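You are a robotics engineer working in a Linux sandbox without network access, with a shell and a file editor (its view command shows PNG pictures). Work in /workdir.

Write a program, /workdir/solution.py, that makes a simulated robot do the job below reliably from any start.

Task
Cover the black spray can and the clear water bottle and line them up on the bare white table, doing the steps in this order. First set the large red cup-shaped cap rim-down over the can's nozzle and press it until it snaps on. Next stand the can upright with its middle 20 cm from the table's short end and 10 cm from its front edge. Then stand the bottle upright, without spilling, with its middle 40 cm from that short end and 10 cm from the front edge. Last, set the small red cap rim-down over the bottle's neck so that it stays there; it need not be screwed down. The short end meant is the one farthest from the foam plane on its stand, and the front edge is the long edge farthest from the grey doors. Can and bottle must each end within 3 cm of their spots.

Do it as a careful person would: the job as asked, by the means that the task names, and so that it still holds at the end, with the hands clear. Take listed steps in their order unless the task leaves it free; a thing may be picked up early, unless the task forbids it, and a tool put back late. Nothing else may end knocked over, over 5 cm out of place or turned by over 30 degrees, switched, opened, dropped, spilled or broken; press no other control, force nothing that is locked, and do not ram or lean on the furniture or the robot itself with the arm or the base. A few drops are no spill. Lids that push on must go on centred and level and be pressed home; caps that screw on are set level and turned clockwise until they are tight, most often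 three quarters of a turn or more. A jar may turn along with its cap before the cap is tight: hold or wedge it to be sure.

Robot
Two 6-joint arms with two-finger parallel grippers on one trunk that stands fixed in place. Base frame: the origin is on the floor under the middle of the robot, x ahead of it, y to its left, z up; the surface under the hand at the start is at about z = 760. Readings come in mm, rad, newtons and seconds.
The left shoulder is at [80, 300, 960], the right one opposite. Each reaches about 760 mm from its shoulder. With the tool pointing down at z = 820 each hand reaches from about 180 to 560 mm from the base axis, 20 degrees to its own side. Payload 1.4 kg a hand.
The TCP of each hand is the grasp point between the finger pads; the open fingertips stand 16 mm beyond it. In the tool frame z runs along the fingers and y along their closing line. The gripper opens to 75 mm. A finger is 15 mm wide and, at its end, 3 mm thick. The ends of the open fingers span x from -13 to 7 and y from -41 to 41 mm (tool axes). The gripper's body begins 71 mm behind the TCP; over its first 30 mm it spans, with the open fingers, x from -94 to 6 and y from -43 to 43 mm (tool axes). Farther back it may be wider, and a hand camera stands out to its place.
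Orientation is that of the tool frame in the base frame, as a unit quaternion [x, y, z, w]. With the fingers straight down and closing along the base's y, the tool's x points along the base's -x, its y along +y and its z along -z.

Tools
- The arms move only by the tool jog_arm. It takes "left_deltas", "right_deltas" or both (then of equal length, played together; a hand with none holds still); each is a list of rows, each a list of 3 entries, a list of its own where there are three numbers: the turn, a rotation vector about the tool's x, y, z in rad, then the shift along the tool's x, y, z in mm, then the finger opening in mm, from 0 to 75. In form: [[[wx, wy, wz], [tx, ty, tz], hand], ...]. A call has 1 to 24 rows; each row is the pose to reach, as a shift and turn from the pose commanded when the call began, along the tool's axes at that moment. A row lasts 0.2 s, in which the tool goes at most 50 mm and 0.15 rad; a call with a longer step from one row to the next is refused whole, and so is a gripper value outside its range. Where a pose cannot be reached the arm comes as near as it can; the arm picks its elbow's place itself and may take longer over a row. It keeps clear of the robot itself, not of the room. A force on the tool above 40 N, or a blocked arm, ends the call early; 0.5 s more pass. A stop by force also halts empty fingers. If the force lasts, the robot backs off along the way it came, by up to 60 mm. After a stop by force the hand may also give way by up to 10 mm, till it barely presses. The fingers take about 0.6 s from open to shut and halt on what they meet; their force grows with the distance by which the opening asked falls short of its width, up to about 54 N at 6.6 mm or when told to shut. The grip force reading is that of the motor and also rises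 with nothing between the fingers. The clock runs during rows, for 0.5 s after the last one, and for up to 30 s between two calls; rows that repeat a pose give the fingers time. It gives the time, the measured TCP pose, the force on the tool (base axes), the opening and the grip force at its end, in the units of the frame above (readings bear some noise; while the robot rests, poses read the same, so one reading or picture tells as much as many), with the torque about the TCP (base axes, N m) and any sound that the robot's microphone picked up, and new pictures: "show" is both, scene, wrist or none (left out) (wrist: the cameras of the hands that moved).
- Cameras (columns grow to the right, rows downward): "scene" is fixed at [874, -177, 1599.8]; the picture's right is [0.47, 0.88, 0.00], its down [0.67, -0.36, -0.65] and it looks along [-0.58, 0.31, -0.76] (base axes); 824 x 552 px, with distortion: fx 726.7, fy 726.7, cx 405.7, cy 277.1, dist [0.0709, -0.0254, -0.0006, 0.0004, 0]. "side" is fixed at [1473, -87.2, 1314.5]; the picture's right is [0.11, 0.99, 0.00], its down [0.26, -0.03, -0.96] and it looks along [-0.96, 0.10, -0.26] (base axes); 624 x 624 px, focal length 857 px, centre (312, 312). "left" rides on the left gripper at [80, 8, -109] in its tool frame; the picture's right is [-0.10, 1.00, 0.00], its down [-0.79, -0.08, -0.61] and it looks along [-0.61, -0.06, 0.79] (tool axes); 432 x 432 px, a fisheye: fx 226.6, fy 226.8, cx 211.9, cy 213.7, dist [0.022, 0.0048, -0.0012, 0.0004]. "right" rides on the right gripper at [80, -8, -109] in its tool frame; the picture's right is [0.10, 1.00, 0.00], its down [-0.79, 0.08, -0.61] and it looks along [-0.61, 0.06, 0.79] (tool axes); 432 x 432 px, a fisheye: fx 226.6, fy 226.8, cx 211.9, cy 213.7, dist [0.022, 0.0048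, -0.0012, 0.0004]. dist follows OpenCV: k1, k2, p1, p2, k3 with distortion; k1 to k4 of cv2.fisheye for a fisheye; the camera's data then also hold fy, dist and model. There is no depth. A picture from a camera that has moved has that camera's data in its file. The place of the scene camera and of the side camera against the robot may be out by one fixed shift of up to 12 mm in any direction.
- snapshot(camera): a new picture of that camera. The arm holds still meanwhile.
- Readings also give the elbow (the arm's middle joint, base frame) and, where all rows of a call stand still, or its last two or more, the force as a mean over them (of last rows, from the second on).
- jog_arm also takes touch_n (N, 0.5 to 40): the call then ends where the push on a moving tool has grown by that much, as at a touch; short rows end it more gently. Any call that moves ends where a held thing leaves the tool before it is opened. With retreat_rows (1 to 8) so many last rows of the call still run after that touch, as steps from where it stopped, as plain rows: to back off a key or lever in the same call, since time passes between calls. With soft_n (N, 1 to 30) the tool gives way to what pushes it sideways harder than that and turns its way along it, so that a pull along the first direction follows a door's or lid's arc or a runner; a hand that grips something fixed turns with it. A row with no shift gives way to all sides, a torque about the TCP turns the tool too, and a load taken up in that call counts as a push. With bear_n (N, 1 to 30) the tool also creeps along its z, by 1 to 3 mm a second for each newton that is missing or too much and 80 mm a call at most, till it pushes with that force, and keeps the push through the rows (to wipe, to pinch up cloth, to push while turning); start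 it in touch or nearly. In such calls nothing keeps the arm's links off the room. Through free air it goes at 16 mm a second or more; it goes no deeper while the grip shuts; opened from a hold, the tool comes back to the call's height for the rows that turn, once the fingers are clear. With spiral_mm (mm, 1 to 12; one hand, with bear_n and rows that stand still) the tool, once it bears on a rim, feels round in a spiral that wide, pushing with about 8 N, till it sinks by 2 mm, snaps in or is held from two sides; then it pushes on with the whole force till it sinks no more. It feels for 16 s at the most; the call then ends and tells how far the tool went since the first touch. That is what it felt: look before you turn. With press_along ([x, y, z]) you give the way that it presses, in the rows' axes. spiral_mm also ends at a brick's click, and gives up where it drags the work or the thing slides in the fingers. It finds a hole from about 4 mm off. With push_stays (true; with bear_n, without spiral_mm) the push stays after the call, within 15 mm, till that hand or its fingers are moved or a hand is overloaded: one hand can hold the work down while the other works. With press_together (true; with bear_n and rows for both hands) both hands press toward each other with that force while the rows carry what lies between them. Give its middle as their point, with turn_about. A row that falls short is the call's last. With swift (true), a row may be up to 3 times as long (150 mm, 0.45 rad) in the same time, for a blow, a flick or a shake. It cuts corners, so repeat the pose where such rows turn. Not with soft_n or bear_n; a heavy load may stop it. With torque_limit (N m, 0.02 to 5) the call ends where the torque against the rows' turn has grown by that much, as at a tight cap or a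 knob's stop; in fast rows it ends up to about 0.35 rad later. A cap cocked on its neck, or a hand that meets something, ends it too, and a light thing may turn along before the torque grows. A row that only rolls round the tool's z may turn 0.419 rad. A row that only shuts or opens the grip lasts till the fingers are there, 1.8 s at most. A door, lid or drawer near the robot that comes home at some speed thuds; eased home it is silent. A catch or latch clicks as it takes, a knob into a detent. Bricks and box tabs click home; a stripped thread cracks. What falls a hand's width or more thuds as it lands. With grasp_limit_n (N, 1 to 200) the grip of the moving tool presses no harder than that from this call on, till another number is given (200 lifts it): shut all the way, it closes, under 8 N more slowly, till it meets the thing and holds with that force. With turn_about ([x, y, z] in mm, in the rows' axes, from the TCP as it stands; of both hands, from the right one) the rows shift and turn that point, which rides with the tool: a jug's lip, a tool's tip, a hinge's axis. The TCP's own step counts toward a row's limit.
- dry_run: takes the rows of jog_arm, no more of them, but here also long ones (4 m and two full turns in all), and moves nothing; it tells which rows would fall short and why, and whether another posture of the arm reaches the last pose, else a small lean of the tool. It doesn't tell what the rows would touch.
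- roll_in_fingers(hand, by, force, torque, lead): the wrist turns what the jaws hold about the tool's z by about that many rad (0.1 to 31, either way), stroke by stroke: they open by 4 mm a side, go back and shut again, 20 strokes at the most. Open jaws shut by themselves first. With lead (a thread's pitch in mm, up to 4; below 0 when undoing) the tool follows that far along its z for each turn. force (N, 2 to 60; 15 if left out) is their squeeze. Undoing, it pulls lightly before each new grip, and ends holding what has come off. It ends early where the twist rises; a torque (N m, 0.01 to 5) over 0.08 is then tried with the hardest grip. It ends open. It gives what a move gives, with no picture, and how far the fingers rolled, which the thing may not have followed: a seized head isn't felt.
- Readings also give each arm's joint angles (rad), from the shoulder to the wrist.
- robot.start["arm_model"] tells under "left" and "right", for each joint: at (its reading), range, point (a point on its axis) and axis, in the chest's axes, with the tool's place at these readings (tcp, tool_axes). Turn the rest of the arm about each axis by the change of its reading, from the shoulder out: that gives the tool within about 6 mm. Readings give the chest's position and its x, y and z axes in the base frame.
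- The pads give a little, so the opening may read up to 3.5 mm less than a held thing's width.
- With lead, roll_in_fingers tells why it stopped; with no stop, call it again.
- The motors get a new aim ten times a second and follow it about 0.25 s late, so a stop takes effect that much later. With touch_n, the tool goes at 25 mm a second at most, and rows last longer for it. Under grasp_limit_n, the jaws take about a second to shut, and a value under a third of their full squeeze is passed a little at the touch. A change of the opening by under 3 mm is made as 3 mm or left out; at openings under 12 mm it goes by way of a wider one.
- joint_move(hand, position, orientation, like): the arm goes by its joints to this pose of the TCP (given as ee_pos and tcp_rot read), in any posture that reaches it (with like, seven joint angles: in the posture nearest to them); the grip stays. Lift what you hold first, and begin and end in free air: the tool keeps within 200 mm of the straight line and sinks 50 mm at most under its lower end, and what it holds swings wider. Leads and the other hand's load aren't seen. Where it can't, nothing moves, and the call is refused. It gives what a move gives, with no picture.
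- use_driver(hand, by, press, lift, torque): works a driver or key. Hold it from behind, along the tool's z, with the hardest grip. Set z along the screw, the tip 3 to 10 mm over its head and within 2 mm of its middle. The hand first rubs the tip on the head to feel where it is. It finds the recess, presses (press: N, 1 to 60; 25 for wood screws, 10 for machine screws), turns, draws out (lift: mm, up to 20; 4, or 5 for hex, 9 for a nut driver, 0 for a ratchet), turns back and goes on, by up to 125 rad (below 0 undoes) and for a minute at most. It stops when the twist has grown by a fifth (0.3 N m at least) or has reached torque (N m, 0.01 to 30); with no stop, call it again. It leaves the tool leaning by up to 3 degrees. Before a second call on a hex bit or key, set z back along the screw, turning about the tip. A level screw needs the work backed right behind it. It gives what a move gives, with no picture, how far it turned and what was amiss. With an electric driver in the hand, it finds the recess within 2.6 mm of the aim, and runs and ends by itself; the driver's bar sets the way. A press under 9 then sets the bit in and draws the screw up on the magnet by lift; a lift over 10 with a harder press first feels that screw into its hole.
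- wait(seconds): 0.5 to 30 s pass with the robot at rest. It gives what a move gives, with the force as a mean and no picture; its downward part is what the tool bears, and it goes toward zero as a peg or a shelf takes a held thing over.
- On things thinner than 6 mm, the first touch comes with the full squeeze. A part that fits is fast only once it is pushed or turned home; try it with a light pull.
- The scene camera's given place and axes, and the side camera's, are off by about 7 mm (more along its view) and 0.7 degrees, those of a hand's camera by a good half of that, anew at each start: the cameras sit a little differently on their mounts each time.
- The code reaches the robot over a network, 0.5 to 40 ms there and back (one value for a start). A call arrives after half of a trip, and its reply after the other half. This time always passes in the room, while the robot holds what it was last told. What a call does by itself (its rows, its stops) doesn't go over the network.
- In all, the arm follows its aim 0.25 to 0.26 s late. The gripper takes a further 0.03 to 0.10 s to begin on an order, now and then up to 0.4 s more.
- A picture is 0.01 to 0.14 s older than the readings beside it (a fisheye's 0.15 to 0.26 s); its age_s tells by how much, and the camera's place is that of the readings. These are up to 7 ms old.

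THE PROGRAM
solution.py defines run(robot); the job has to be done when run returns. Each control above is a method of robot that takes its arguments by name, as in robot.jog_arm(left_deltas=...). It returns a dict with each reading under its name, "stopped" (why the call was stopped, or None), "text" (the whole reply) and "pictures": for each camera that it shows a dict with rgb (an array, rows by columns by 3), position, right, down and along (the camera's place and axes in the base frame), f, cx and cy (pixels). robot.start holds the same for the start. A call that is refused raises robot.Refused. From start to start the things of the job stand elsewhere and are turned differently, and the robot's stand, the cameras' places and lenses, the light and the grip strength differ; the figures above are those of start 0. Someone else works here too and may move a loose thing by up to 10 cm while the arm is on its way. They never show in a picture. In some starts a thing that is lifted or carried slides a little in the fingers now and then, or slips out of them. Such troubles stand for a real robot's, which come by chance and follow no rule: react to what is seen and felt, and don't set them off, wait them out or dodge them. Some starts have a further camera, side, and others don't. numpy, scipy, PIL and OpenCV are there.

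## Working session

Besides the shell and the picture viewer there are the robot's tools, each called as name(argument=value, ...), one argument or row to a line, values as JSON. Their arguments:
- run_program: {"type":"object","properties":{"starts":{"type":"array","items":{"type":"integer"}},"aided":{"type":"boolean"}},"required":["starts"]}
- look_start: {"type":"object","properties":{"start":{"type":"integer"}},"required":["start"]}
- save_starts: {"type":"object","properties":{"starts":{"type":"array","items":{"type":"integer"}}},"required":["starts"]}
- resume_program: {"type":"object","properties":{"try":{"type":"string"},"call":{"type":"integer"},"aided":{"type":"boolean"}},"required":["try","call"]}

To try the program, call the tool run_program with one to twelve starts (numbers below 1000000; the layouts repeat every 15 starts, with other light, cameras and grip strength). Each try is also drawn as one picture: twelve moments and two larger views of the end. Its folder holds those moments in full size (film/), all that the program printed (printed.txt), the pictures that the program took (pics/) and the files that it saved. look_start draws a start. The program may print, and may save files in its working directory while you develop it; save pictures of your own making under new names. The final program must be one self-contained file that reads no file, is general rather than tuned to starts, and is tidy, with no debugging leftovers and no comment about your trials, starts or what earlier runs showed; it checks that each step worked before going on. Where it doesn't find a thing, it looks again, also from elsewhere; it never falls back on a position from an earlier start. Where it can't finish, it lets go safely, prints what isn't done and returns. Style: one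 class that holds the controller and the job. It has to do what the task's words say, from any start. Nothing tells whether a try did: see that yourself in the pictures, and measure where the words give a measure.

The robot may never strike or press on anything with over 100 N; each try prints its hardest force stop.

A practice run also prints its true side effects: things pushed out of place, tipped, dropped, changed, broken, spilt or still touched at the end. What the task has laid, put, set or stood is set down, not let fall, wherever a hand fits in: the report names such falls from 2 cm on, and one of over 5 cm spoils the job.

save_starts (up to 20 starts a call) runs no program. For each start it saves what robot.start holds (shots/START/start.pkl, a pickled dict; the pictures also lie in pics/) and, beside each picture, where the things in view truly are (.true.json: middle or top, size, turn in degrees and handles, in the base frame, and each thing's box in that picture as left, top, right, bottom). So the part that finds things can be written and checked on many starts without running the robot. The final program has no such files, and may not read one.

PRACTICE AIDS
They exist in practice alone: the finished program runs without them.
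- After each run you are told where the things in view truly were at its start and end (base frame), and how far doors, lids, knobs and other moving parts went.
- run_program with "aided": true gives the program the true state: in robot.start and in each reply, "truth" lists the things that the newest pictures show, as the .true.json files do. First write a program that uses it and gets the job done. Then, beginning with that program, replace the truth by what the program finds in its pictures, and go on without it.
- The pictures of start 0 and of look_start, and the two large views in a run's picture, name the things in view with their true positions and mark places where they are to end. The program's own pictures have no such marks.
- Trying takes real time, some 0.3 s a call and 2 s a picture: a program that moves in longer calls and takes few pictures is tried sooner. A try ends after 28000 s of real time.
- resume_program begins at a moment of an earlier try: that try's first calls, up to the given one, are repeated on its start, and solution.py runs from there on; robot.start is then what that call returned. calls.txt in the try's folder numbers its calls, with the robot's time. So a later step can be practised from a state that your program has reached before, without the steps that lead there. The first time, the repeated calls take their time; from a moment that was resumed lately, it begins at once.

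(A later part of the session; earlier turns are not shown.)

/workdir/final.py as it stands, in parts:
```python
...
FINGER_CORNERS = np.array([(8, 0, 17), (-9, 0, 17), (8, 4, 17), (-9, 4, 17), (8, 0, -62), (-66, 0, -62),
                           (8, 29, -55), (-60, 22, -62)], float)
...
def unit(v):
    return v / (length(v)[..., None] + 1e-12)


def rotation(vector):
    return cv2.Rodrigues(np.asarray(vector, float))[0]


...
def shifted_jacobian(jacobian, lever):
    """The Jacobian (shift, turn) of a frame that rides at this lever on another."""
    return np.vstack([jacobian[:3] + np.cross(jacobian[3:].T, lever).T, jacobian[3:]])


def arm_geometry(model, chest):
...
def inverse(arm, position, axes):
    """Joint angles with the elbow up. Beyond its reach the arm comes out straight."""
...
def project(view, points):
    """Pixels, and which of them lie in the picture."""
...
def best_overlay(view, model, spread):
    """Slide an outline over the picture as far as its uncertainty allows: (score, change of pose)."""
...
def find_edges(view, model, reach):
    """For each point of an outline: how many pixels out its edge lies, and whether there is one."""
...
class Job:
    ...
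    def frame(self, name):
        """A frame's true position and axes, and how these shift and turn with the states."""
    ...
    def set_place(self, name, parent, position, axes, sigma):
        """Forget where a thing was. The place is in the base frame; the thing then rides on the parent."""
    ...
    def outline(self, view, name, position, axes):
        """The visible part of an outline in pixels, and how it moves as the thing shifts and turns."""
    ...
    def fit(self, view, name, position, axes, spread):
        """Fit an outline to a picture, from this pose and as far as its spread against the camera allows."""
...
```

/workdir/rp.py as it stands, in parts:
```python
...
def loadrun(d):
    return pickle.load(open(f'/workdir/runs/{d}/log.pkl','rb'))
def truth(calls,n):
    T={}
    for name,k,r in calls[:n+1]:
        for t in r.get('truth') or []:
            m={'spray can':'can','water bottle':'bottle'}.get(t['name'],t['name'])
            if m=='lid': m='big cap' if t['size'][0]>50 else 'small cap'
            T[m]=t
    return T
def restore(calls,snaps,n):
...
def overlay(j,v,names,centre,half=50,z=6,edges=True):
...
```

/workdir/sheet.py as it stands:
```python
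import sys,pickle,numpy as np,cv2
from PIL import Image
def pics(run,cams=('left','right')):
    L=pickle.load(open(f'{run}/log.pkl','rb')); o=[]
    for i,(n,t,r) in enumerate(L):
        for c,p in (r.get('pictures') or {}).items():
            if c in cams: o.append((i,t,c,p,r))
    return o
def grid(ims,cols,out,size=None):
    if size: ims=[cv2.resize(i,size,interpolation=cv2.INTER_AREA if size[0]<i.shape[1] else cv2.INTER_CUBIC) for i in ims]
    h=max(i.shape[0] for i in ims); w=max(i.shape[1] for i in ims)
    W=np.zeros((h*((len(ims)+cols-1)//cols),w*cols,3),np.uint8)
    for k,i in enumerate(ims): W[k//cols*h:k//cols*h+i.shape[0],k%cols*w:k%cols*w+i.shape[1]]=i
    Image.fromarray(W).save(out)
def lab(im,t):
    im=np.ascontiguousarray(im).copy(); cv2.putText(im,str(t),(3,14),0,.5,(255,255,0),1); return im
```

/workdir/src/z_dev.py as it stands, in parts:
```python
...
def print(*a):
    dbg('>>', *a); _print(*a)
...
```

View /workdir/v/a.png

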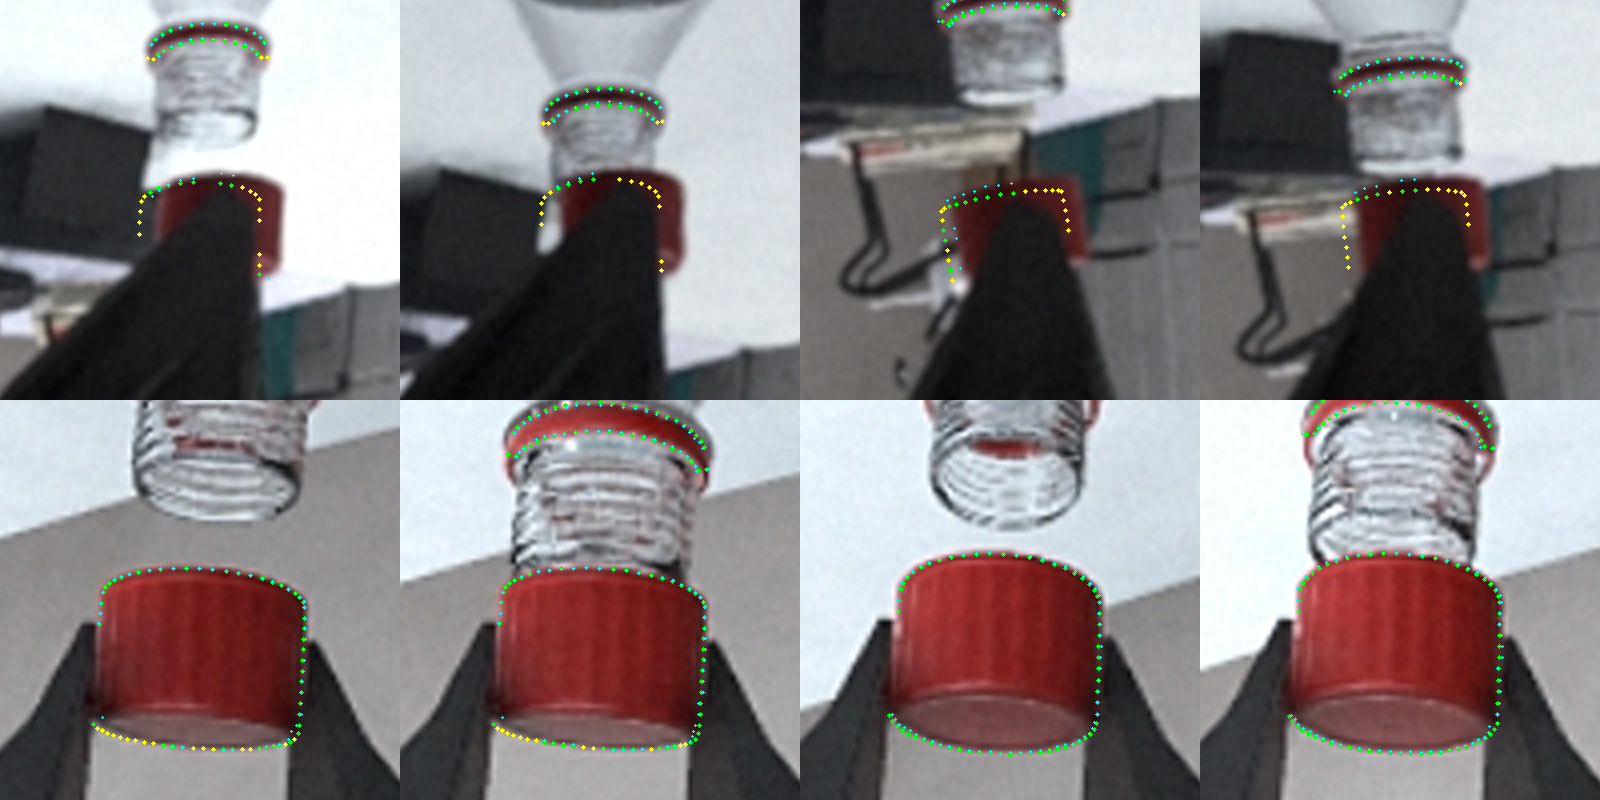

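```bash
cd /workdir && cat > t2.py <<'EOF'
exec(open('rp.py').read())
calls,snaps=loadrun('013_start0')
ims=[]
for n in (157,187,442,456):
    j,n=restore(calls,snaps,n); T=truth(calls,n)
    v=[v for v in j.views if v.name=='left'][0]
    name='small cap'
    position, axes, jacobian = j.frame(name)
    relative = jacobian - shifted_jacobian(v.jacobian, position - v.position)
    slack = np.kron(np.eye(2), axes) * j.slack(name)
    sp=relative @ j.covariance @ relative.T + slack @ slack.T
    m=j.outline(v,name,position,axes); print(n,'overlay',best_overlay(v,m,sp))
    f=j.fit(v,name,position,axes,sp); print(f.share,f.quality,f.hits,f.position-position)
    j.set_place(name,'right',f.position,f.axes,np.zeros(6))
    im=overlay(j,v,[name],position,30,7)
    p,R,_=j.frame('right')
    c=project(v,position[None])[0][0].round().astype(int)-30
    for s in (1,-1):
        for q in project(v,p+((FINGER_CORNERS+[0,17,0])*[1,s,1])@R.T)[0]: cv2.circle(im,tuple(((q-c+.5)*7).astype(int)),3,(255,0,255) if s>0 else (0,128,255),-1)
    ims.append(im)
grid(ims,4,'v/a.png')
# apparent size against the truth
for name,cen in (('small cap',11),('bottle',121.5),('big cap',25.5),('can',89.5)):
  res={}
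  for s in snaps[::2]:
    j,n=restore(calls,snaps,s[0]); T=truth(calls,n)
    if name not in j.things or name not in T: continue
    for v in j.views:
        p,R,_=j.frame(name); tp=np.array(T[name]['centre'])-cen*R[:,2]
        m=j.outline(v,name,tp,R)
        if m is None or m.share<.7: continue
        off,f=find_edges(v,m,4)
        if f.mean()<.6: continue
        sl=np.einsum('ni,nij->nj',m.normals,m.motion)
        ax=v.axes[:,:2]
        red=f&(m.colours=='red')
        if red.sum()<10: continue
        side=np.abs(m.normals@unit(m.motion[0,:,2]))
        A=np.c_[sl[:,:3]@ax,(1-side**2),side**2][red]
        x=np.linalg.lstsq(A,off[red],rcond=None)[0]
        res.setdefault((v.name,round(float(m.scale.mean())*4)/4),[]).append(x[2:])
  for k in sorted(res): print(name,k,len(res[k]),np.median(res[k],0),np.std(res[k],0))
EOF
python t2.py
```

```text
157 overlay (np.float64(1.000000238418579), array([ 3.96,  4.08, -1.39, -0.01,  0.01,  0.  ]))
0.5 0.8846153846153846 23 [ 2.13  5.05 -1.18]
187 overlay (np.float64(1.0000001192092896), array([ 3.47,  4.22, -2.09, -0.02,  0.01,  0.  ]))
0.43902439024390244 0.96 24 [ 2.57  5.67 -1.73]
442 overlay (np.float64(0.9610289335250854), array([ 2.95,  2.72, -3.3 , -0.02,  0.  ,  0.  ]))
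0.5777777777777777 0.9354838709677419 29 [-0.09  5.02 -2.42]
456 overlay (np.float64(1.0), array([ 2.84,  3.02, -3.14, -0.02,  0.  ,  0.  ]))
0.5333333333333333 1.0 30 [ 0.5   5.89 -1.57]
small cap ('left', 0.5) 3 [-0.36 -0.45] [0.07 0.04]
small cap ('left', 0.75) 4 [-0.16  0.2 ] [0.09 0.07]
small cap ('right', 0.5) 3 [-0.14  0.16] [0.05 0.08]
small cap ('right', 0.75) 1 [0.01 0.29] [0. 0.]
small cap ('right', 1.0) 1 [0.48 0.38] [0. 0.]
small cap ('right', 1.25) 1 [0.39 0.74] [0. 0.]
small cap ('right', 1.5) 26 [1.04 0.84] [0.23 0.18]
small cap ('scene', 0.75) 6 [0.04 0.36] [0.04 0.01]
small cap ('scene', 1.0) 2 [0.07 0.46] [0.06 0.05]
small cap ('side', 0.75) 4 [0.25 0.22] [0.01 0.01]
bottle ('left', 0.5) 1 [0.16 0.48] [0. 0.]
bottle ('left', 0.75) 2 [0.15 0.16] [0.25 0.02]
bottle ('left', 1.0) 24 [ 0.64 -0.36] [0.19 0.11]
bottle ('left', 1.25) 2 [ 0.65 -0.57] [0.08 0.12]
bottle ('left', 1.75) 3 [ 0.79 -1.08] [0.27 0.07]
bottle ('right', 0.5) 2 [1.   0.06] [0.03 0.01]
bottle ('right', 1.0) 1 [ 0.5  -0.35] [0. 0.]
bottle ('right', 1.25) 12 [ 0.28 -0.38] [0.07 0.04]
bottle ('right', 1.5) 12 [ 0.28 -0.44] [0.12 0.03]
bottle ('scene', 0.75) 5 [0.71 0.06] [0.09 0.01]
bottle ('scene', 1.0) 5 [0.7  0.02] [0.13 0.01]
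bottle ('side', 0.75) 3 [ 0.51 -0.08] [0.04 0.01]
bottle ('side', 1.0) 2 [ 0.44 -0.25] [0.04 0.  ]
big cap ('left', 1.0) 2 [0.27 0.28] [0.06 0.14]
big cap ('left', 1.5) 3 [0.46 0.56] [1.17 0.57]
big cap ('scene', 0.75) 1 [0.07 0.18] [0. 0.]
big cap ('side', 0.75) 1 [0.19 0.18] [0. 0.]
can ('left', 0.5) 1 [0.04 0.27] [0. 0.]
can ('left', 0.75) 4 [ 0.47 -0.66] [0.42 0.82]
can ('left', 1.0) 2 [0.71 1.05] [0.07 0.37]
can ('left', 1.25) 2 [0.82 2.45] [0.14 0.84]
can ('left', 1.5) 2 [1.81 4.59] [0.13 3.25]
can ('right', 0.5) 4 [0.04 0.53] [0.1  0.22]
can ('right', 0.75) 24 [0.21 0.83] [0.05 0.29]
can ('scene', 0.75) 6 [0.37 1.22] [0.04 0.28]
can ('scene', 1.0) 1 [0.16 0.68] [0. 0.]
can ('side', 0.75) 5 [0.47 1.71] [0.15 0.41]
```

View /workdir/v/a.png

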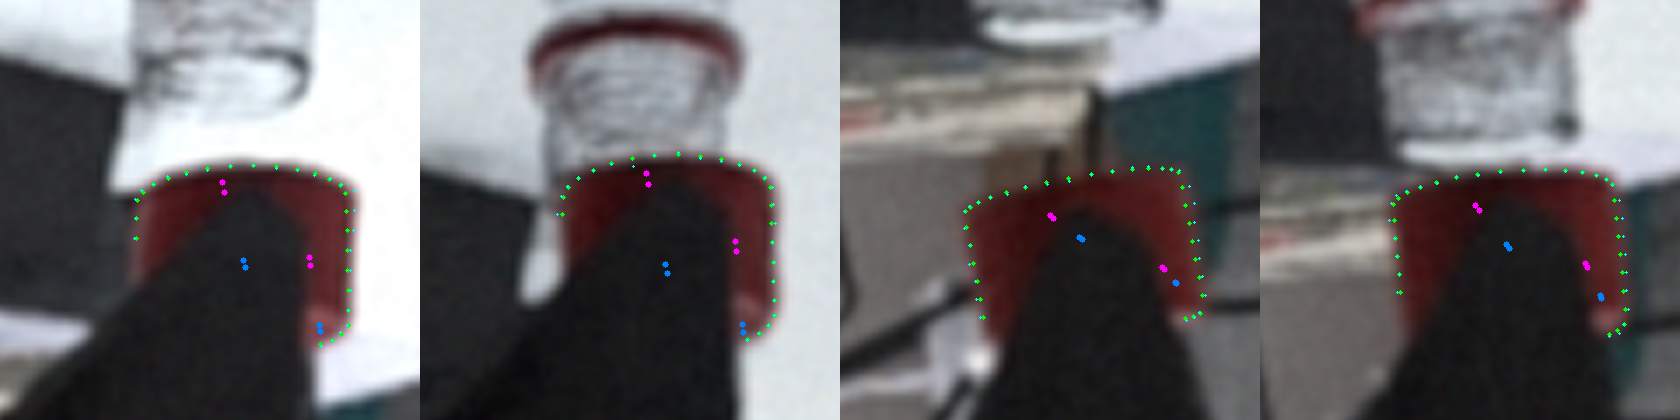

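```bash
cd /workdir && cat >> rp.py <<'EOF'
def commands(calls,hand):
    """yields (n, q_command, q_measured, reply)"""
    st=calls[0][2]; arm=arm_geometry(st['arm_model'][hand],np.array(st['chest position'])); cmd=None
    for n,(name,k,r) in enumerate(calls):
        if name=='joint_move' and k['hand']==hand: cmd=(np.array(k['position']),Rotation.from_quat(k['orientation']).as_matrix())
        elif name=='jog_arm' and hand+'_deltas' in k:
            w,t,_=k[hand+'_deltas'][-1]; cmd=(cmd[0]+cmd[1]@t,cmd[1]@rotation(w))
        else: continue
        yield n,inverse(arm,*cmd),inverse(arm,np.array(r[hand+'_ee_pos']),Rotation.from_quat(r[hand+'_tcp_rot']).as_matrix()),r
EOF
cat > t3.py <<'EOF'
exec(open('rp.py').read())
calls,snaps=loadrun('013_start0')
np.set_printoptions(precision=1,suppress=True,linewidth=190,formatter={'float':'{:6.1f}'.format})
pc=pq=None
for n,c,q,r in commands(calls,'right'):
    if pc is not None and (149<n<187 or 434<n<490): print(n,'dc',(c-pc)*1e3,'dq',(q-pq)*1e3,'lag',(c-q)*1e3)
    pc,pq=c,q
EOF
python t3.py
```

```text
150 dc [-159.3  -57.9 -392.0  257.7 -272.4 -430.1] dq [-157.1  -80.9 -393.7  259.5 -261.0 -428.1] lag [  -6.0    6.7   -3.5   -0.8   -6.7   -7.5]
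151 dc [-196.2 -134.1  482.3 -415.5 -336.4 -358.8] dq [-200.7 -120.6  467.2 -400.5 -340.1 -362.7] lag [  -1.6   -6.8   11.7  -15.8   -3.0   -3.6]
158 dc [  -1.7   27.7    3.9   -0.5    4.0   -5.3] dq [  -2.1   10.8    4.4   -3.6   -1.4   -1.2] lag [  -1.2   10.1   11.2  -12.7    2.3   -7.7]
159 dc [   1.3    7.1    4.2   -5.2    3.8   -2.5] dq [   2.6    4.3    3.1   -3.8    8.1   -3.2] lag [  -2.5   13.0   12.3  -14.2   -2.0   -7.0]
160 dc [  -0.5    4.1    2.0   -2.6   -1.9   -0.3] dq [  -2.9    9.5    9.2  -11.4   -5.1   -6.5] lag [  -0.2    7.6    5.2   -5.4    1.2   -0.9]
161 dc [   1.5   -2.5   -4.5    5.5    1.7    4.3] dq [   0.7   -0.2    0.4   -0.4   -0.2   -1.2] lag [   0.6    5.3    0.3    0.5    3.0    4.6]
162 dc [   1.0   -2.4   -4.7    5.7    1.8    5.1] dq [   2.9    1.9   -3.0    3.1    6.3    6.5] lag [  -1.4    1.0   -1.3    3.2   -1.4    3.2]
163 dc [  -1.1   -3.7   -2.6    3.6   -2.6    0.5] dq [  -0.7   -1.8    1.1    4.8   -0.8   -0.4] lag [  -1.7   -0.9   -5.0    2.0   -3.2    4.1]
164 dc [  -0.5   -2.4   -3.4    0.3   -2.0    0.8] dq [  -1.8    0.3   -4.2    1.0   -4.3   -0.3] lag [  -0.4   -3.6   -4.2    1.2   -0.8    5.2]
165 dc [   0.0    0.0    0.0    0.0    0.0    0.0] dq [  -0.2    0.3   -0.7    0.4   -0.1   -0.2] lag [  -0.2   -3.9   -3.5    0.8   -0.7    5.3]
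166 dc [   0.0   17.9   -0.0    0.0    0.0    0.0] dq [  -0.7    6.8   -5.3    5.1   -0.4   -1.3] lag [   0.5    7.1    1.8   -4.3   -0.3    6.7]
167 dc [   0.0    3.3    0.0   -0.0   -0.0   -0.0] dq [  -0.5    0.5    1.1   -0.9   -2.1    0.3] lag [   1.0    9.9    0.7   -3.4    1.8    6.4]
168 dc [   0.0    3.0   -0.0    0.0    0.0   -0.0] dq [   0.1    1.3   -1.6    0.6    0.7    1.8] lag [   0.9   11.6    2.4   -4.0    1.1    4.6]
169 dc [   0.0    3.0    0.0   -0.0   -0.0    0.0] dq [   0.1   -0.1    2.5   -3.0    1.8   -0.6] lag [   0.8   14.8   -0.1   -1.0   -0.7    5.2]
170 dc [   0.0    0.0    0.0    0.0    0.0    0.0] dq [   0.0   -0.0    0.4   -0.4    0.0    0.0] lag [   0.8   14.8   -0.5   -0.6   -0.7    5.2]
171 dc [   0.0   -0.0   -0.0    9.2   -7.6    0.0] dq [   1.8    4.4   -1.4    4.2   -0.5    1.3] lag [  -1.0   10.3    0.9    4.3   -7.8    3.9]
172 dc [   0.0    0.0    0.0    1.5    0.0    0.0] dq [   1.5    1.5    2.3   -3.1   -0.8    1.8] lag [  -2.5    8.8   -1.4    8.9   -7.0    2.1]
173 dc [   0.0    0.0    0.0    1.5   15.0    0.0] dq [  -1.5    2.4   -3.7    2.6    3.6    3.9] lag [  -1.0    6.4    2.3    7.9    4.3   -1.8]
174 dc [   0.0    0.0   -0.0    1.5    0.0    0.0] dq [  -1.5   -0.0   -0.2    0.5   -1.9   -3.6] lag [   0.5    6.4    2.5    8.9    6.2    1.8]
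175 dc [   0.0   -0.0    0.0    1.5  -13.2    0.0] dq [   1.8    0.4   -0.7    0.7   -1.2    0.3] lag [  -1.3    6.0    3.1    9.7   -5.8    1.5]
176 dc [   0.0    0.0    0.0    1.5   10.5    0.0] dq [   0.7   -2.8    3.6   -1.5    3.7    4.1] lag [  -2.0    8.8   -0.5   12.7    1.0   -2.6]
177 dc [  -0.0   -0.0    0.0    1.5    0.0   -0.0] dq [  -1.0    0.3   -0.3    0.0   -0.6   -0.8] lag [  -1.0    8.6   -0.2   14.2    1.6   -1.8]
178 dc [   0.0    0.0    0.0    1.5    0.0    0.0] dq [   1.4    0.3   -0.6    1.0    0.6    0.3] lag [  -2.4    8.3    0.4   14.7    1.0   -2.1]
179 dc [   0.0   -0.0    0.0    1.5    3.8   -0.0] dq [  -2.0   -0.6    0.9   -1.0   -1.0   -0.8] lag [  -0.4    8.9   -0.5   17.2    5.8   -1.3]
180 dc [   0.0    0.0   -0.0    1.5  -11.0    0.0] dq [   2.0    1.8   -3.5    4.8   -0.1    1.2] lag [  -2.4    7.1    3.0   13.9   -5.2   -2.6]
181 dc [  -0.0    0.0    0.0    0.0   11.3   -0.0] dq [  -2.8   -0.7    1.3   -1.7    0.9   -0.3] lag [   0.3    7.8    1.7   15.6    5.2   -2.3]
182 dc [   0.0   -0.0    0.0    1.5  -12.9    0.0] dq [   3.0    0.4   -1.4    2.0   -0.7    0.5] lag [  -2.6    7.3    3.1   15.1   -6.9   -2.7]
183 dc [   0.0    0.0    0.0    0.0   13.4   -0.0] dq [  -2.2   -0.4    0.9   -1.6    1.3    0.1] lag [  -0.5    7.7    2.2   16.7    5.2   -2.9]
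184 dc [   0.0    0.0    0.0    1.5  -11.3    0.0] dq [   2.4    0.7   -1.3    1.7   -1.1    0.0] lag [  -2.8    7.1    3.4   16.5   -4.9   -2.9]
185 dc [   0.0    0.0    0.0    0.0   11.7   -0.0] dq [  -0.5   -0.9    1.3   -1.2    1.4   -1.0] lag [  -2.4    7.9    2.1   17.7    5.4   -1.9]
435 dc [-272.8  -89.2 -1254.2 1361.7    0.6    5.9] dq [-269.9 -115.0 -1246.8 1360.4   -1.9    4.0] lag [  -2.1   17.5  -21.8    6.3    1.3    2.9]
436 dc [-257.6  -40.7  382.0 -347.2    3.1    8.1] dq [-260.7  -36.8  353.3 -329.2    2.5    6.1] lag [   1.0   13.6    6.9  -11.7    1.9    4.9]
443 dc [   0.1  -97.8  204.7 -197.4    9.6   -0.4] dq [  -0.7  -85.9  218.3 -203.2    4.7   -1.4] lag [   1.8    1.7   -6.7   -6.0    6.8    5.9]
444 dc [   3.6    5.8   -8.0   -0.8    5.7    3.1] dq [   1.5    0.6   -0.7    0.2    0.8    1.3] lag [   3.8    6.9  -14.0   -6.9   11.7    7.7]
445 dc [   2.4    5.4   -7.6   -0.9    5.2    2.2] dq [   2.0    2.2   -5.2    4.3    4.0    2.7] lag [   4.3   10.2  -16.3  -12.1   12.9    7.2]
446 dc [   1.1    3.9   -3.9   -3.9    2.4    0.3] dq [   1.0   -1.3   -1.5  -15.7    6.5   -0.5] lag [   4.4   15.4  -18.7   -0.4    8.7    8.1]
447 dc [   0.4    4.8   -2.8    7.0   -2.2    0.7] dq [  -1.0    0.3   -0.2    0.6   -1.0    4.0] lag [   5.8   19.9  -21.4    6.0    7.6    4.8]
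448 dc [   1.1    4.6   -2.5    6.6   -1.5   -2.1] dq [   2.0    3.4   -3.6    7.1    0.4   -1.6] lag [   4.8   21.1  -20.3    5.5    5.7    4.2]
449 dc [   0.0    0.0    0.0    0.0    0.0    0.0] dq [   0.0    0.0    0.0    0.0    0.0    0.0] lag [   4.8   21.1  -20.3    5.5    5.7    4.2]
450 dc [   0.0    0.0    0.0    0.0    0.0    0.0] dq [   0.2    0.4   -0.8    0.5    0.1    0.2] lag [   4.7   20.8  -19.4    5.0    5.6    4.1]
451 dc [   0.0    0.0    0.0    5.3  -10.1    0.0] dq [  -0.5    0.0    0.1    0.6   -2.0    0.1] lag [   5.1   20.7  -19.5    9.8   -2.5    4.0]
452 dc [  -0.0    0.0   -0.0    1.5    0.0   -0.0] dq [  -0.2   -0.3    0.4   -0.1   -0.1   -0.2] lag [   5.3   21.0  -19.9   11.4   -2.4    4.1]
453 dc [   0.0    0.0    0.0    1.5    0.0    0.0] dq [   0.0    0.0    0.0    0.0    0.0    0.0] lag [   5.3   21.0  -19.9   12.9   -2.4    4.1]
454 dc [  -0.0   -0.0    0.0    1.5   -0.0   -0.0] dq [   0.4    3.5   -4.1   12.0    0.9    3.3] lag [   4.9   17.6  -15.8    2.4   -3.3    0.9]
457 dc [   0.0    0.0    0.0    0.0    0.0    0.0] dq [  -0.2    0.3   -0.4    0.1   -0.1   -0.2] lag [   5.1   17.3  -15.4    2.3   -3.2    1.0]
458 dc [   0.0    0.0   -0.0   -9.4  -10.0    0.0] dq [   1.3    1.5   -0.5   -3.6   -5.3   -1.0] lag [   3.8   15.8  -14.9   -3.5   -8.0    2.0]
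461 dc [   0.0    0.0    0.0    0.0    0.0    0.0] dq [   0.2    0.4   -0.9    0.5    0.1    0.2] lag [   3.6   15.4  -14.0   -4.0   -8.1    1.9]
462 dc [   0.0    0.0    0.0   -0.0   -1.5    0.0] dq [   0.0    0.0    0.0    0.0    0.0    0.0] lag [   3.6   15.4  -14.0   -4.0   -9.6    1.9]
463 dc [   0.0    0.0   -0.0    0.0   -1.5    0.0] dq [  -2.5   -0.7    1.0   -1.7   -9.4   -4.5] lag [   6.1   16.2  -15.0   -2.3   -1.7    6.3]
466 dc [   0.0   26.1    0.0   -0.0    0.0    0.0] dq [  -0.8   20.5   -1.3   -3.4    0.4    4.0] lag [   6.9   21.8  -13.8    1.1   -2.1    2.3]
469 dc [  -3.5  -55.2   42.5  -32.8   -4.3    1.4] dq [  -2.1  -29.9   36.9  -28.7   -3.8   -5.1] lag [   5.5   -3.5   -8.1   -3.0   -2.6    8.8]
470 dc [  -0.5   -3.7   -4.6   -0.0   -0.2    4.4] dq [   0.3    0.8   -2.5    2.4   -1.6    0.8] lag [   4.7   -8.0  -10.2   -5.4   -1.2   12.4]
471 dc [  -0.6   -4.3   -2.8   -1.8    0.9    3.9] dq [  -1.8   -8.5   -0.1   -3.2   -3.5    5.6] lag [   5.9   -3.8  -12.9   -3.9    3.2   10.8]
472 dc [   0.0    0.0    0.0    0.0    0.0    0.0] dq [   0.0    0.1   -0.5    0.4    0.0    0.0] lag [   5.9   -3.9  -12.5   -4.3    3.2   10.8]
473 dc [   0.0   21.8    0.0   -0.0    0.0    0.0] dq [   1.3    3.6   -3.2   -0.3    0.7    1.1] lag [   4.5   14.3   -9.2   -4.0    2.5    9.7]
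474 dc [  -0.0    3.0   -0.0    0.0    0.0   -0.0] dq [   0.9    0.5    1.7   -2.3    0.5    0.8] lag [   3.6   16.8  -11.0   -1.7    2.0    8.9]
475 dc [   0.0    3.0    0.0   -0.0    0.0    0.0] dq [  -0.3    1.4   -1.4    1.2   -2.2   -0.5] lag [   3.9   18.4   -9.6   -3.0    4.1    9.4]
476 dc [   0.0    3.0    0.0    0.0    0.0   -0.0] dq [  -0.3    1.3    1.1   -3.0    1.6   -0.8] lag [   4.2   20.2  -10.7    0.1    2.5   10.1]
477 dc [   0.0    0.0    0.0    0.0    0.0    0.0] dq [   0.0    0.0    0.0    0.0    0.0    0.0] lag [   4.2   20.2  -10.7    0.1    2.5   10.1]
478 dc [  -0.0    0.0   -0.0    9.7    7.3   -0.0] dq [   0.3    4.1   -1.0    9.3    3.4    2.3] lag [   3.9   16.0   -9.7    0.5    6.4    7.9]
479 dc [   0.0    0.0    0.0   -5.0    1.5    0.0] dq [  -0.2    0.2    0.1   -0.3   -0.1   -0.2] lag [   4.1   15.8   -9.8   -4.2    8.0    8.0]
480 dc [   0.0    0.0    0.0    0.0    1.5   -0.0] dq [  -1.5   -0.3    0.0   -0.1   -0.1    1.3] lag [   5.6   16.1   -9.8   -4.1    9.6    6.8]
483 dc [   0.0    0.0    0.0    0.0    0.0    0.0] dq [   0.2    0.3   -0.4    0.1    0.1    0.2] lag [   5.4   15.8   -9.5   -4.2    9.5    6.6]
484 dc [   0.0    0.0   -0.0   -1.5    1.7    0.0] dq [   1.6   -0.5    0.6   -2.2    6.2   -0.2] lag [   3.8   16.3  -10.0   -3.6    5.0    6.8]
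485 dc [   0.0   -0.0    0.0   -0.0    3.8   -0.0] dq [   0.0   -0.1    0.5   -0.4    0.0    0.0] lag [   3.8   16.3  -10.5   -3.1    8.8    6.8]
486 dc [   0.0    0.0    0.0    0.0    1.5   -0.0] dq [  -1.7   -0.6    0.9   -0.6   -0.2    1.1] lag [   5.5   16.9  -11.4   -2.6   10.5    5.7]
489 dc [   0.0    0.0    0.0    0.0    0.0    0.0] dq [   0.0   -0.1    0.5   -0.4    0.0    0.0] lag [   5.5   17.0  -11.8   -2.2   10.5    5.7]
```

```bash
cd /workdir && cat > t3.py <<'EOF'
exec(open('rp.py').read())
calls,snaps=loadrun('013_start0')
np.set_printoptions(precision=1,suppress=True,linewidth=190,formatter={'float':'{:6.1f}'.format})
pc=pq=None
for n,c,q,r in commands(calls,'right'):
    ja=np.array(r['right_joint angles'])[[0,1,3,4,5,6]]
    if pc is not None and (164<n<187 or 448<n<467): print(n,'dc',(c-pc)*1e3,'dq',(q-pq)*1e3,'dja',(ja-pj)*1e3,r['right_ee_pos'],r['right_tcp_rot'])
    pc,pq,pj=c,q,ja
print(calls[181][2]['text'])
print(open('runs/013_start0/calls.txt').read().split('\n')[178:184])
EOF
python t3.py
```

```text
165 dc [   0.0    0.0    0.0    0.0    0.0    0.0] dq [  -0.2    0.3   -0.7    0.4   -0.1   -0.2] dja [   0.0    0.0    0.0    0.0    0.0    0.0] [364.3, -0.5, 1023.3] [-0.364, 0.864, 0.135, 0.321]
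166 dc [   0.0   17.9   -0.0    0.0    0.0    0.0] dq [  -0.7    6.8   -5.3    5.1   -0.4   -1.3] dja [   2.0    6.0   -5.0    4.0    2.0    2.0] [364.4, 0.0, 1021.9] [-0.364, 0.865, 0.134, 0.318]
167 dc [   0.0    3.3    0.0   -0.0   -0.0   -0.0] dq [  -0.5    0.5    1.1   -0.9   -2.1    0.3] dja [   0.0    1.0    0.0    0.0    0.0   -2.0] [364.5, -0.1, 1021.4] [-0.364, 0.865, 0.133, 0.318]
168 dc [   0.0    3.0   -0.0    0.0    0.0   -0.0] dq [   0.1    1.3   -1.6    0.6    0.7    1.8] dja [   0.0    0.0    0.0   -2.0    0.0    0.0] [364.7, 0.1, 1021.4] [-0.365, 0.865, 0.133, 0.318]
169 dc [   0.0    3.0    0.0   -0.0   -0.0    0.0] dq [   0.1   -0.1    2.5   -3.0    1.8   -0.6] dja [   0.0    0.0    2.0   -2.0    0.0    0.0] [364.6, 0.4, 1020.9] [-0.365, 0.865, 0.134, 0.318]
170 dc [   0.0    0.0    0.0    0.0    0.0    0.0] dq [   0.0   -0.0    0.4   -0.4    0.0    0.0] dja [   0.0    0.0    0.0    0.0    0.0    0.0] [364.6, 0.4, 1020.8] [-0.365, 0.865, 0.134, 0.318]
171 dc [   0.0   -0.0   -0.0    9.2   -7.6    0.0] dq [   1.8    4.4   -1.4    4.2   -0.5    1.3] dja [  -2.0    6.0    0.0    2.0    0.0    0.0] [365.0, -0.5, 1019.0] [-0.365, 0.866, 0.132, 0.315]
172 dc [   0.0    0.0    0.0    1.5    0.0    0.0] dq [   1.5    1.5    2.3   -3.1   -0.8    1.8] dja [  -2.0    1.0    0.0    0.0    0.0   -2.0] [365.8, -0.9, 1017.9] [-0.365, 0.866, 0.131, 0.315]
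173 dc [   0.0    0.0    0.0    1.5   15.0    0.0] dq [  -1.5    2.4   -3.7    2.6    3.6    3.9] dja [   2.0    2.0   -2.0    2.0   -4.0   -3.0] [365.3, 0.1, 1018.0] [-0.368, 0.865, 0.132, 0.314]
174 dc [   0.0    0.0   -0.0    1.5    0.0    0.0] dq [  -1.5   -0.0   -0.2    0.5   -1.9   -3.6] dja [   0.0    0.0    0.0    0.0    0.0    0.0] [364.9, 0.4, 1018.0] [-0.367, 0.866, 0.132, 0.314]
175 dc [   0.0   -0.0    0.0    1.5  -13.2    0.0] dq [   1.8    0.4   -0.7    0.7   -1.2    0.3] dja [   0.0   -2.0    0.0    0.0    4.0    3.0] [365.6, -0.3, 1018.0] [-0.366, 0.866, 0.131, 0.314]
176 dc [   0.0    0.0    0.0    1.5   10.5    0.0] dq [   0.7   -2.8    3.6   -1.5    3.7    4.1] dja [  -2.0    0.0    0.0    0.0   -4.0   -5.0] [365.1, -0.6, 1018.0] [-0.368, 0.865, 0.132, 0.314]
177 dc [  -0.0   -0.0    0.0    1.5    0.0   -0.0] dq [  -1.0    0.3   -0.3    0.0   -0.6   -0.8] dja [   0.0    0.0    0.0    0.0    0.0    0.0] [364.9, -0.3, 1018.0] [-0.368, 0.865, 0.132, 0.314]
178 dc [   0.0    0.0    0.0    1.5    0.0    0.0] dq [   1.4    0.3   -0.6    1.0    0.6    0.3] dja [   0.0    0.0    2.0    0.0    0.0    0.0] [365.2, -0.7, 1018.0] [-0.368, 0.866, 0.132, 0.314]
179 dc [   0.0   -0.0    0.0    1.5    3.8   -0.0] dq [  -2.0   -0.6    0.9   -1.0   -1.0   -0.8] dja [   2.0    0.0    0.0    0.0    0.0    0.0] [364.7, -0.2, 1018.0] [-0.368, 0.865, 0.132, 0.314]
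180 dc [   0.0    0.0   -0.0    1.5  -11.0    0.0] dq [   2.0    1.8   -3.5    4.8   -0.1    1.2] dja [  -2.0    2.0   -2.0    2.0    0.0    0.0] [365.2, -1.0, 1018.0] [-0.368, 0.866, 0.131, 0.313]
181 dc [  -0.0    0.0    0.0    0.0   11.3   -0.0] dq [  -2.8   -0.7    1.3   -1.7    0.9   -0.3] dja [   2.0   -2.0    0.0    0.0    0.0    0.0] [364.3, -0.0, 1018.0] [-0.369, 0.865, 0.132, 0.313]
182 dc [   0.0   -0.0    0.0    1.5  -12.9    0.0] dq [   3.0    0.4   -1.4    2.0   -0.7    0.5] dja [  -2.0    0.0    0.0    0.0    0.0    0.0] [365.2, -1.1, 1018.1] [-0.368, 0.866, 0.131, 0.313]
183 dc [   0.0    0.0    0.0    0.0   13.4   -0.0] dq [  -2.2   -0.4    0.9   -1.6    1.3    0.1] dja [   2.0    0.0    0.0    0.0    0.0    0.0] [364.5, -0.2, 1018.1] [-0.369, 0.865, 0.132, 0.313]
184 dc [   0.0    0.0    0.0    1.5  -11.3    0.0] dq [   2.4    0.7   -1.3    1.7   -1.1    0.0] dja [  -3.0    0.0    0.0    0.0    0.0    0.0] [365.3, -1.1, 1018.1] [-0.368, 0.866, 0.131, 0.313]
185 dc [   0.0    0.0    0.0    0.0   11.7   -0.0] dq [  -0.5   -0.9    1.3   -1.2    1.4   -1.0] dja [   1.0    2.0    0.0    1.0   -1.0    0.0] [364.9, -0.8, 1018.1] [-0.368, 0.866, 0.132, 0.313]
449 dc [   0.0    0.0    0.0    0.0    0.0    0.0] dq [   0.0    0.0    0.0    0.0    0.0    0.0] dja [   0.0    0.0    0.0    0.0   -1.0    0.0] [364.3, -1.2, 1028.1] [-0.376, 0.883, 0.11, 0.259]
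450 dc [   0.0    0.0    0.0    0.0    0.0    0.0] dq [   0.2    0.4   -0.8    0.5    0.1    0.2] dja [   0.0    0.0    0.0    0.0    0.0    0.0] [364.4, -1.2, 1028.2] [-0.376, 0.883, 0.11, 0.259]
451 dc [   0.0    0.0    0.0    5.3  -10.1    0.0] dq [  -0.5    0.0    0.1    0.6   -2.0    0.1] dja [   2.0    0.0    0.0    0.0    3.0    2.0] [364.4, -1.4, 1028.1] [-0.376, 0.883, 0.109, 0.259]
452 dc [  -0.0    0.0   -0.0    1.5    0.0   -0.0] dq [  -0.2   -0.3    0.4   -0.1   -0.1   -0.2] dja [   0.0    0.0    0.0    0.0    0.0    0.0] [364.3, -1.4, 1028.1] [-0.376, 0.883, 0.109, 0.259]
453 dc [   0.0    0.0    0.0    1.5    0.0    0.0] dq [   0.0    0.0    0.0    0.0    0.0    0.0] dja [   0.0    0.0    0.0    0.0    0.0    0.0] [364.3, -1.4, 1028.1] [-0.376, 0.883, 0.109, 0.259]
454 dc [  -0.0   -0.0    0.0    1.5   -0.0   -0.0] dq [   0.4    3.5   -4.1   12.0    0.9    3.3] dja [   0.0    5.0   -7.0   12.0    0.0   -2.0] [363.2, -2.7, 1027.0] [-0.378, 0.884, 0.107, 0.254]
457 dc [   0.0    0.0    0.0    0.0    0.0    0.0] dq [  -0.2    0.3   -0.4    0.1   -0.1   -0.2] dja [   0.0    0.0    0.0    0.0    0.0    0.0] [363.2, -2.6, 1027.0] [-0.378, 0.884, 0.107, 0.254]
458 dc [   0.0    0.0   -0.0   -9.4  -10.0    0.0] dq [   1.3    1.5   -0.5   -3.6   -5.3   -1.0] dja [  -2.0    2.0    0.0   -3.0    7.0    2.0] [364.9, -2.9, 1026.9] [-0.376, 0.884, 0.105, 0.256]
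461 dc [   0.0    0.0    0.0    0.0    0.0    0.0] dq [   0.2    0.4   -0.9    0.5    0.1    0.2] dja [   0.0    0.0    0.0    0.0    0.0    0.0] [365.0, -2.9, 1027.0] [-0.376, 0.884, 0.105, 0.256]
462 dc [   0.0    0.0    0.0   -0.0   -1.5    0.0] dq [   0.0    0.0    0.0    0.0    0.0    0.0] dja [   0.0    0.0    0.0    0.0    0.0    0.0] [365.0, -2.9, 1027.0] [-0.376, 0.884, 0.105, 0.256]
463 dc [   0.0    0.0   -0.0    0.0   -1.5    0.0] dq [  -2.5   -0.7    1.0   -1.7   -9.4   -4.5] dja [   2.0   -2.0    0.0    0.0    5.0    2.0] [365.3, -3.0, 1027.1] [-0.374, 0.885, 0.102, 0.258]
466 dc [   0.0   26.1    0.0   -0.0    0.0    0.0] dq [  -0.8   20.5   -1.3   -3.4    0.4    4.0] dja [   2.0   21.0    0.0   -6.0    2.0   -2.0] [366.8, -1.2, 1019.5] [-0.377, 0.886, 0.099, 0.251]
t: 211.5
left_ee_pos: [330.2, 123.3, 1102.9]
left_tcp_rot: [0.194, 0.87, -0.101, 0.441]
left_ft_force: [0.0, 0.1, 1.7]
left_mean force: [0.63, 0.66, 1.17]
left_wrist_torque: [0.03, 0.02, -0.02]
left_grip_width: 74.9
left_finger_force: 0.0
left_joint angles: [0.646, -0.401, 0.0, 1.899, 0.716, 1.731, 0.126]
left_elbow: [-7.1, 350.3, 1202.8]
right_ee_pos: [364.3, -0.0, 1018.0]
right_tcp_rot: [-0.369, 0.865, 0.132, 0.313]
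right_ft_force: [-1.3, -0.4, -0.5]
right_mean force: [-0.25, -0.57, 0.55]
right_wrist_torque: [0.05, 0.0, 0.05]
right_grip_width: 33.8
right_finger_force: 13.0
right_joint angles: [0.773, 0.134, 0.0, 1.639, 0.674, 1.553, -0.026]
right_elbow: [100.1, -261.1, 1221.9]
right joints allow a turn about the tool's z of: [2.094, -2.094]
chest position: [0.0, -0.0, 959.7]
chest axes: [[1.0, 0.0, 0.0], [0.0, 1.0, 0.0], [0.0, 0.0, 1.0]]
['179 209.3 s jog_arm', '180 210.4 s jog_arm', '181 211.5 s jog_arm', '182 212.6 s jog_arm', '183 213.8 s jog_arm', '184 214.9 s jog_arm']
```

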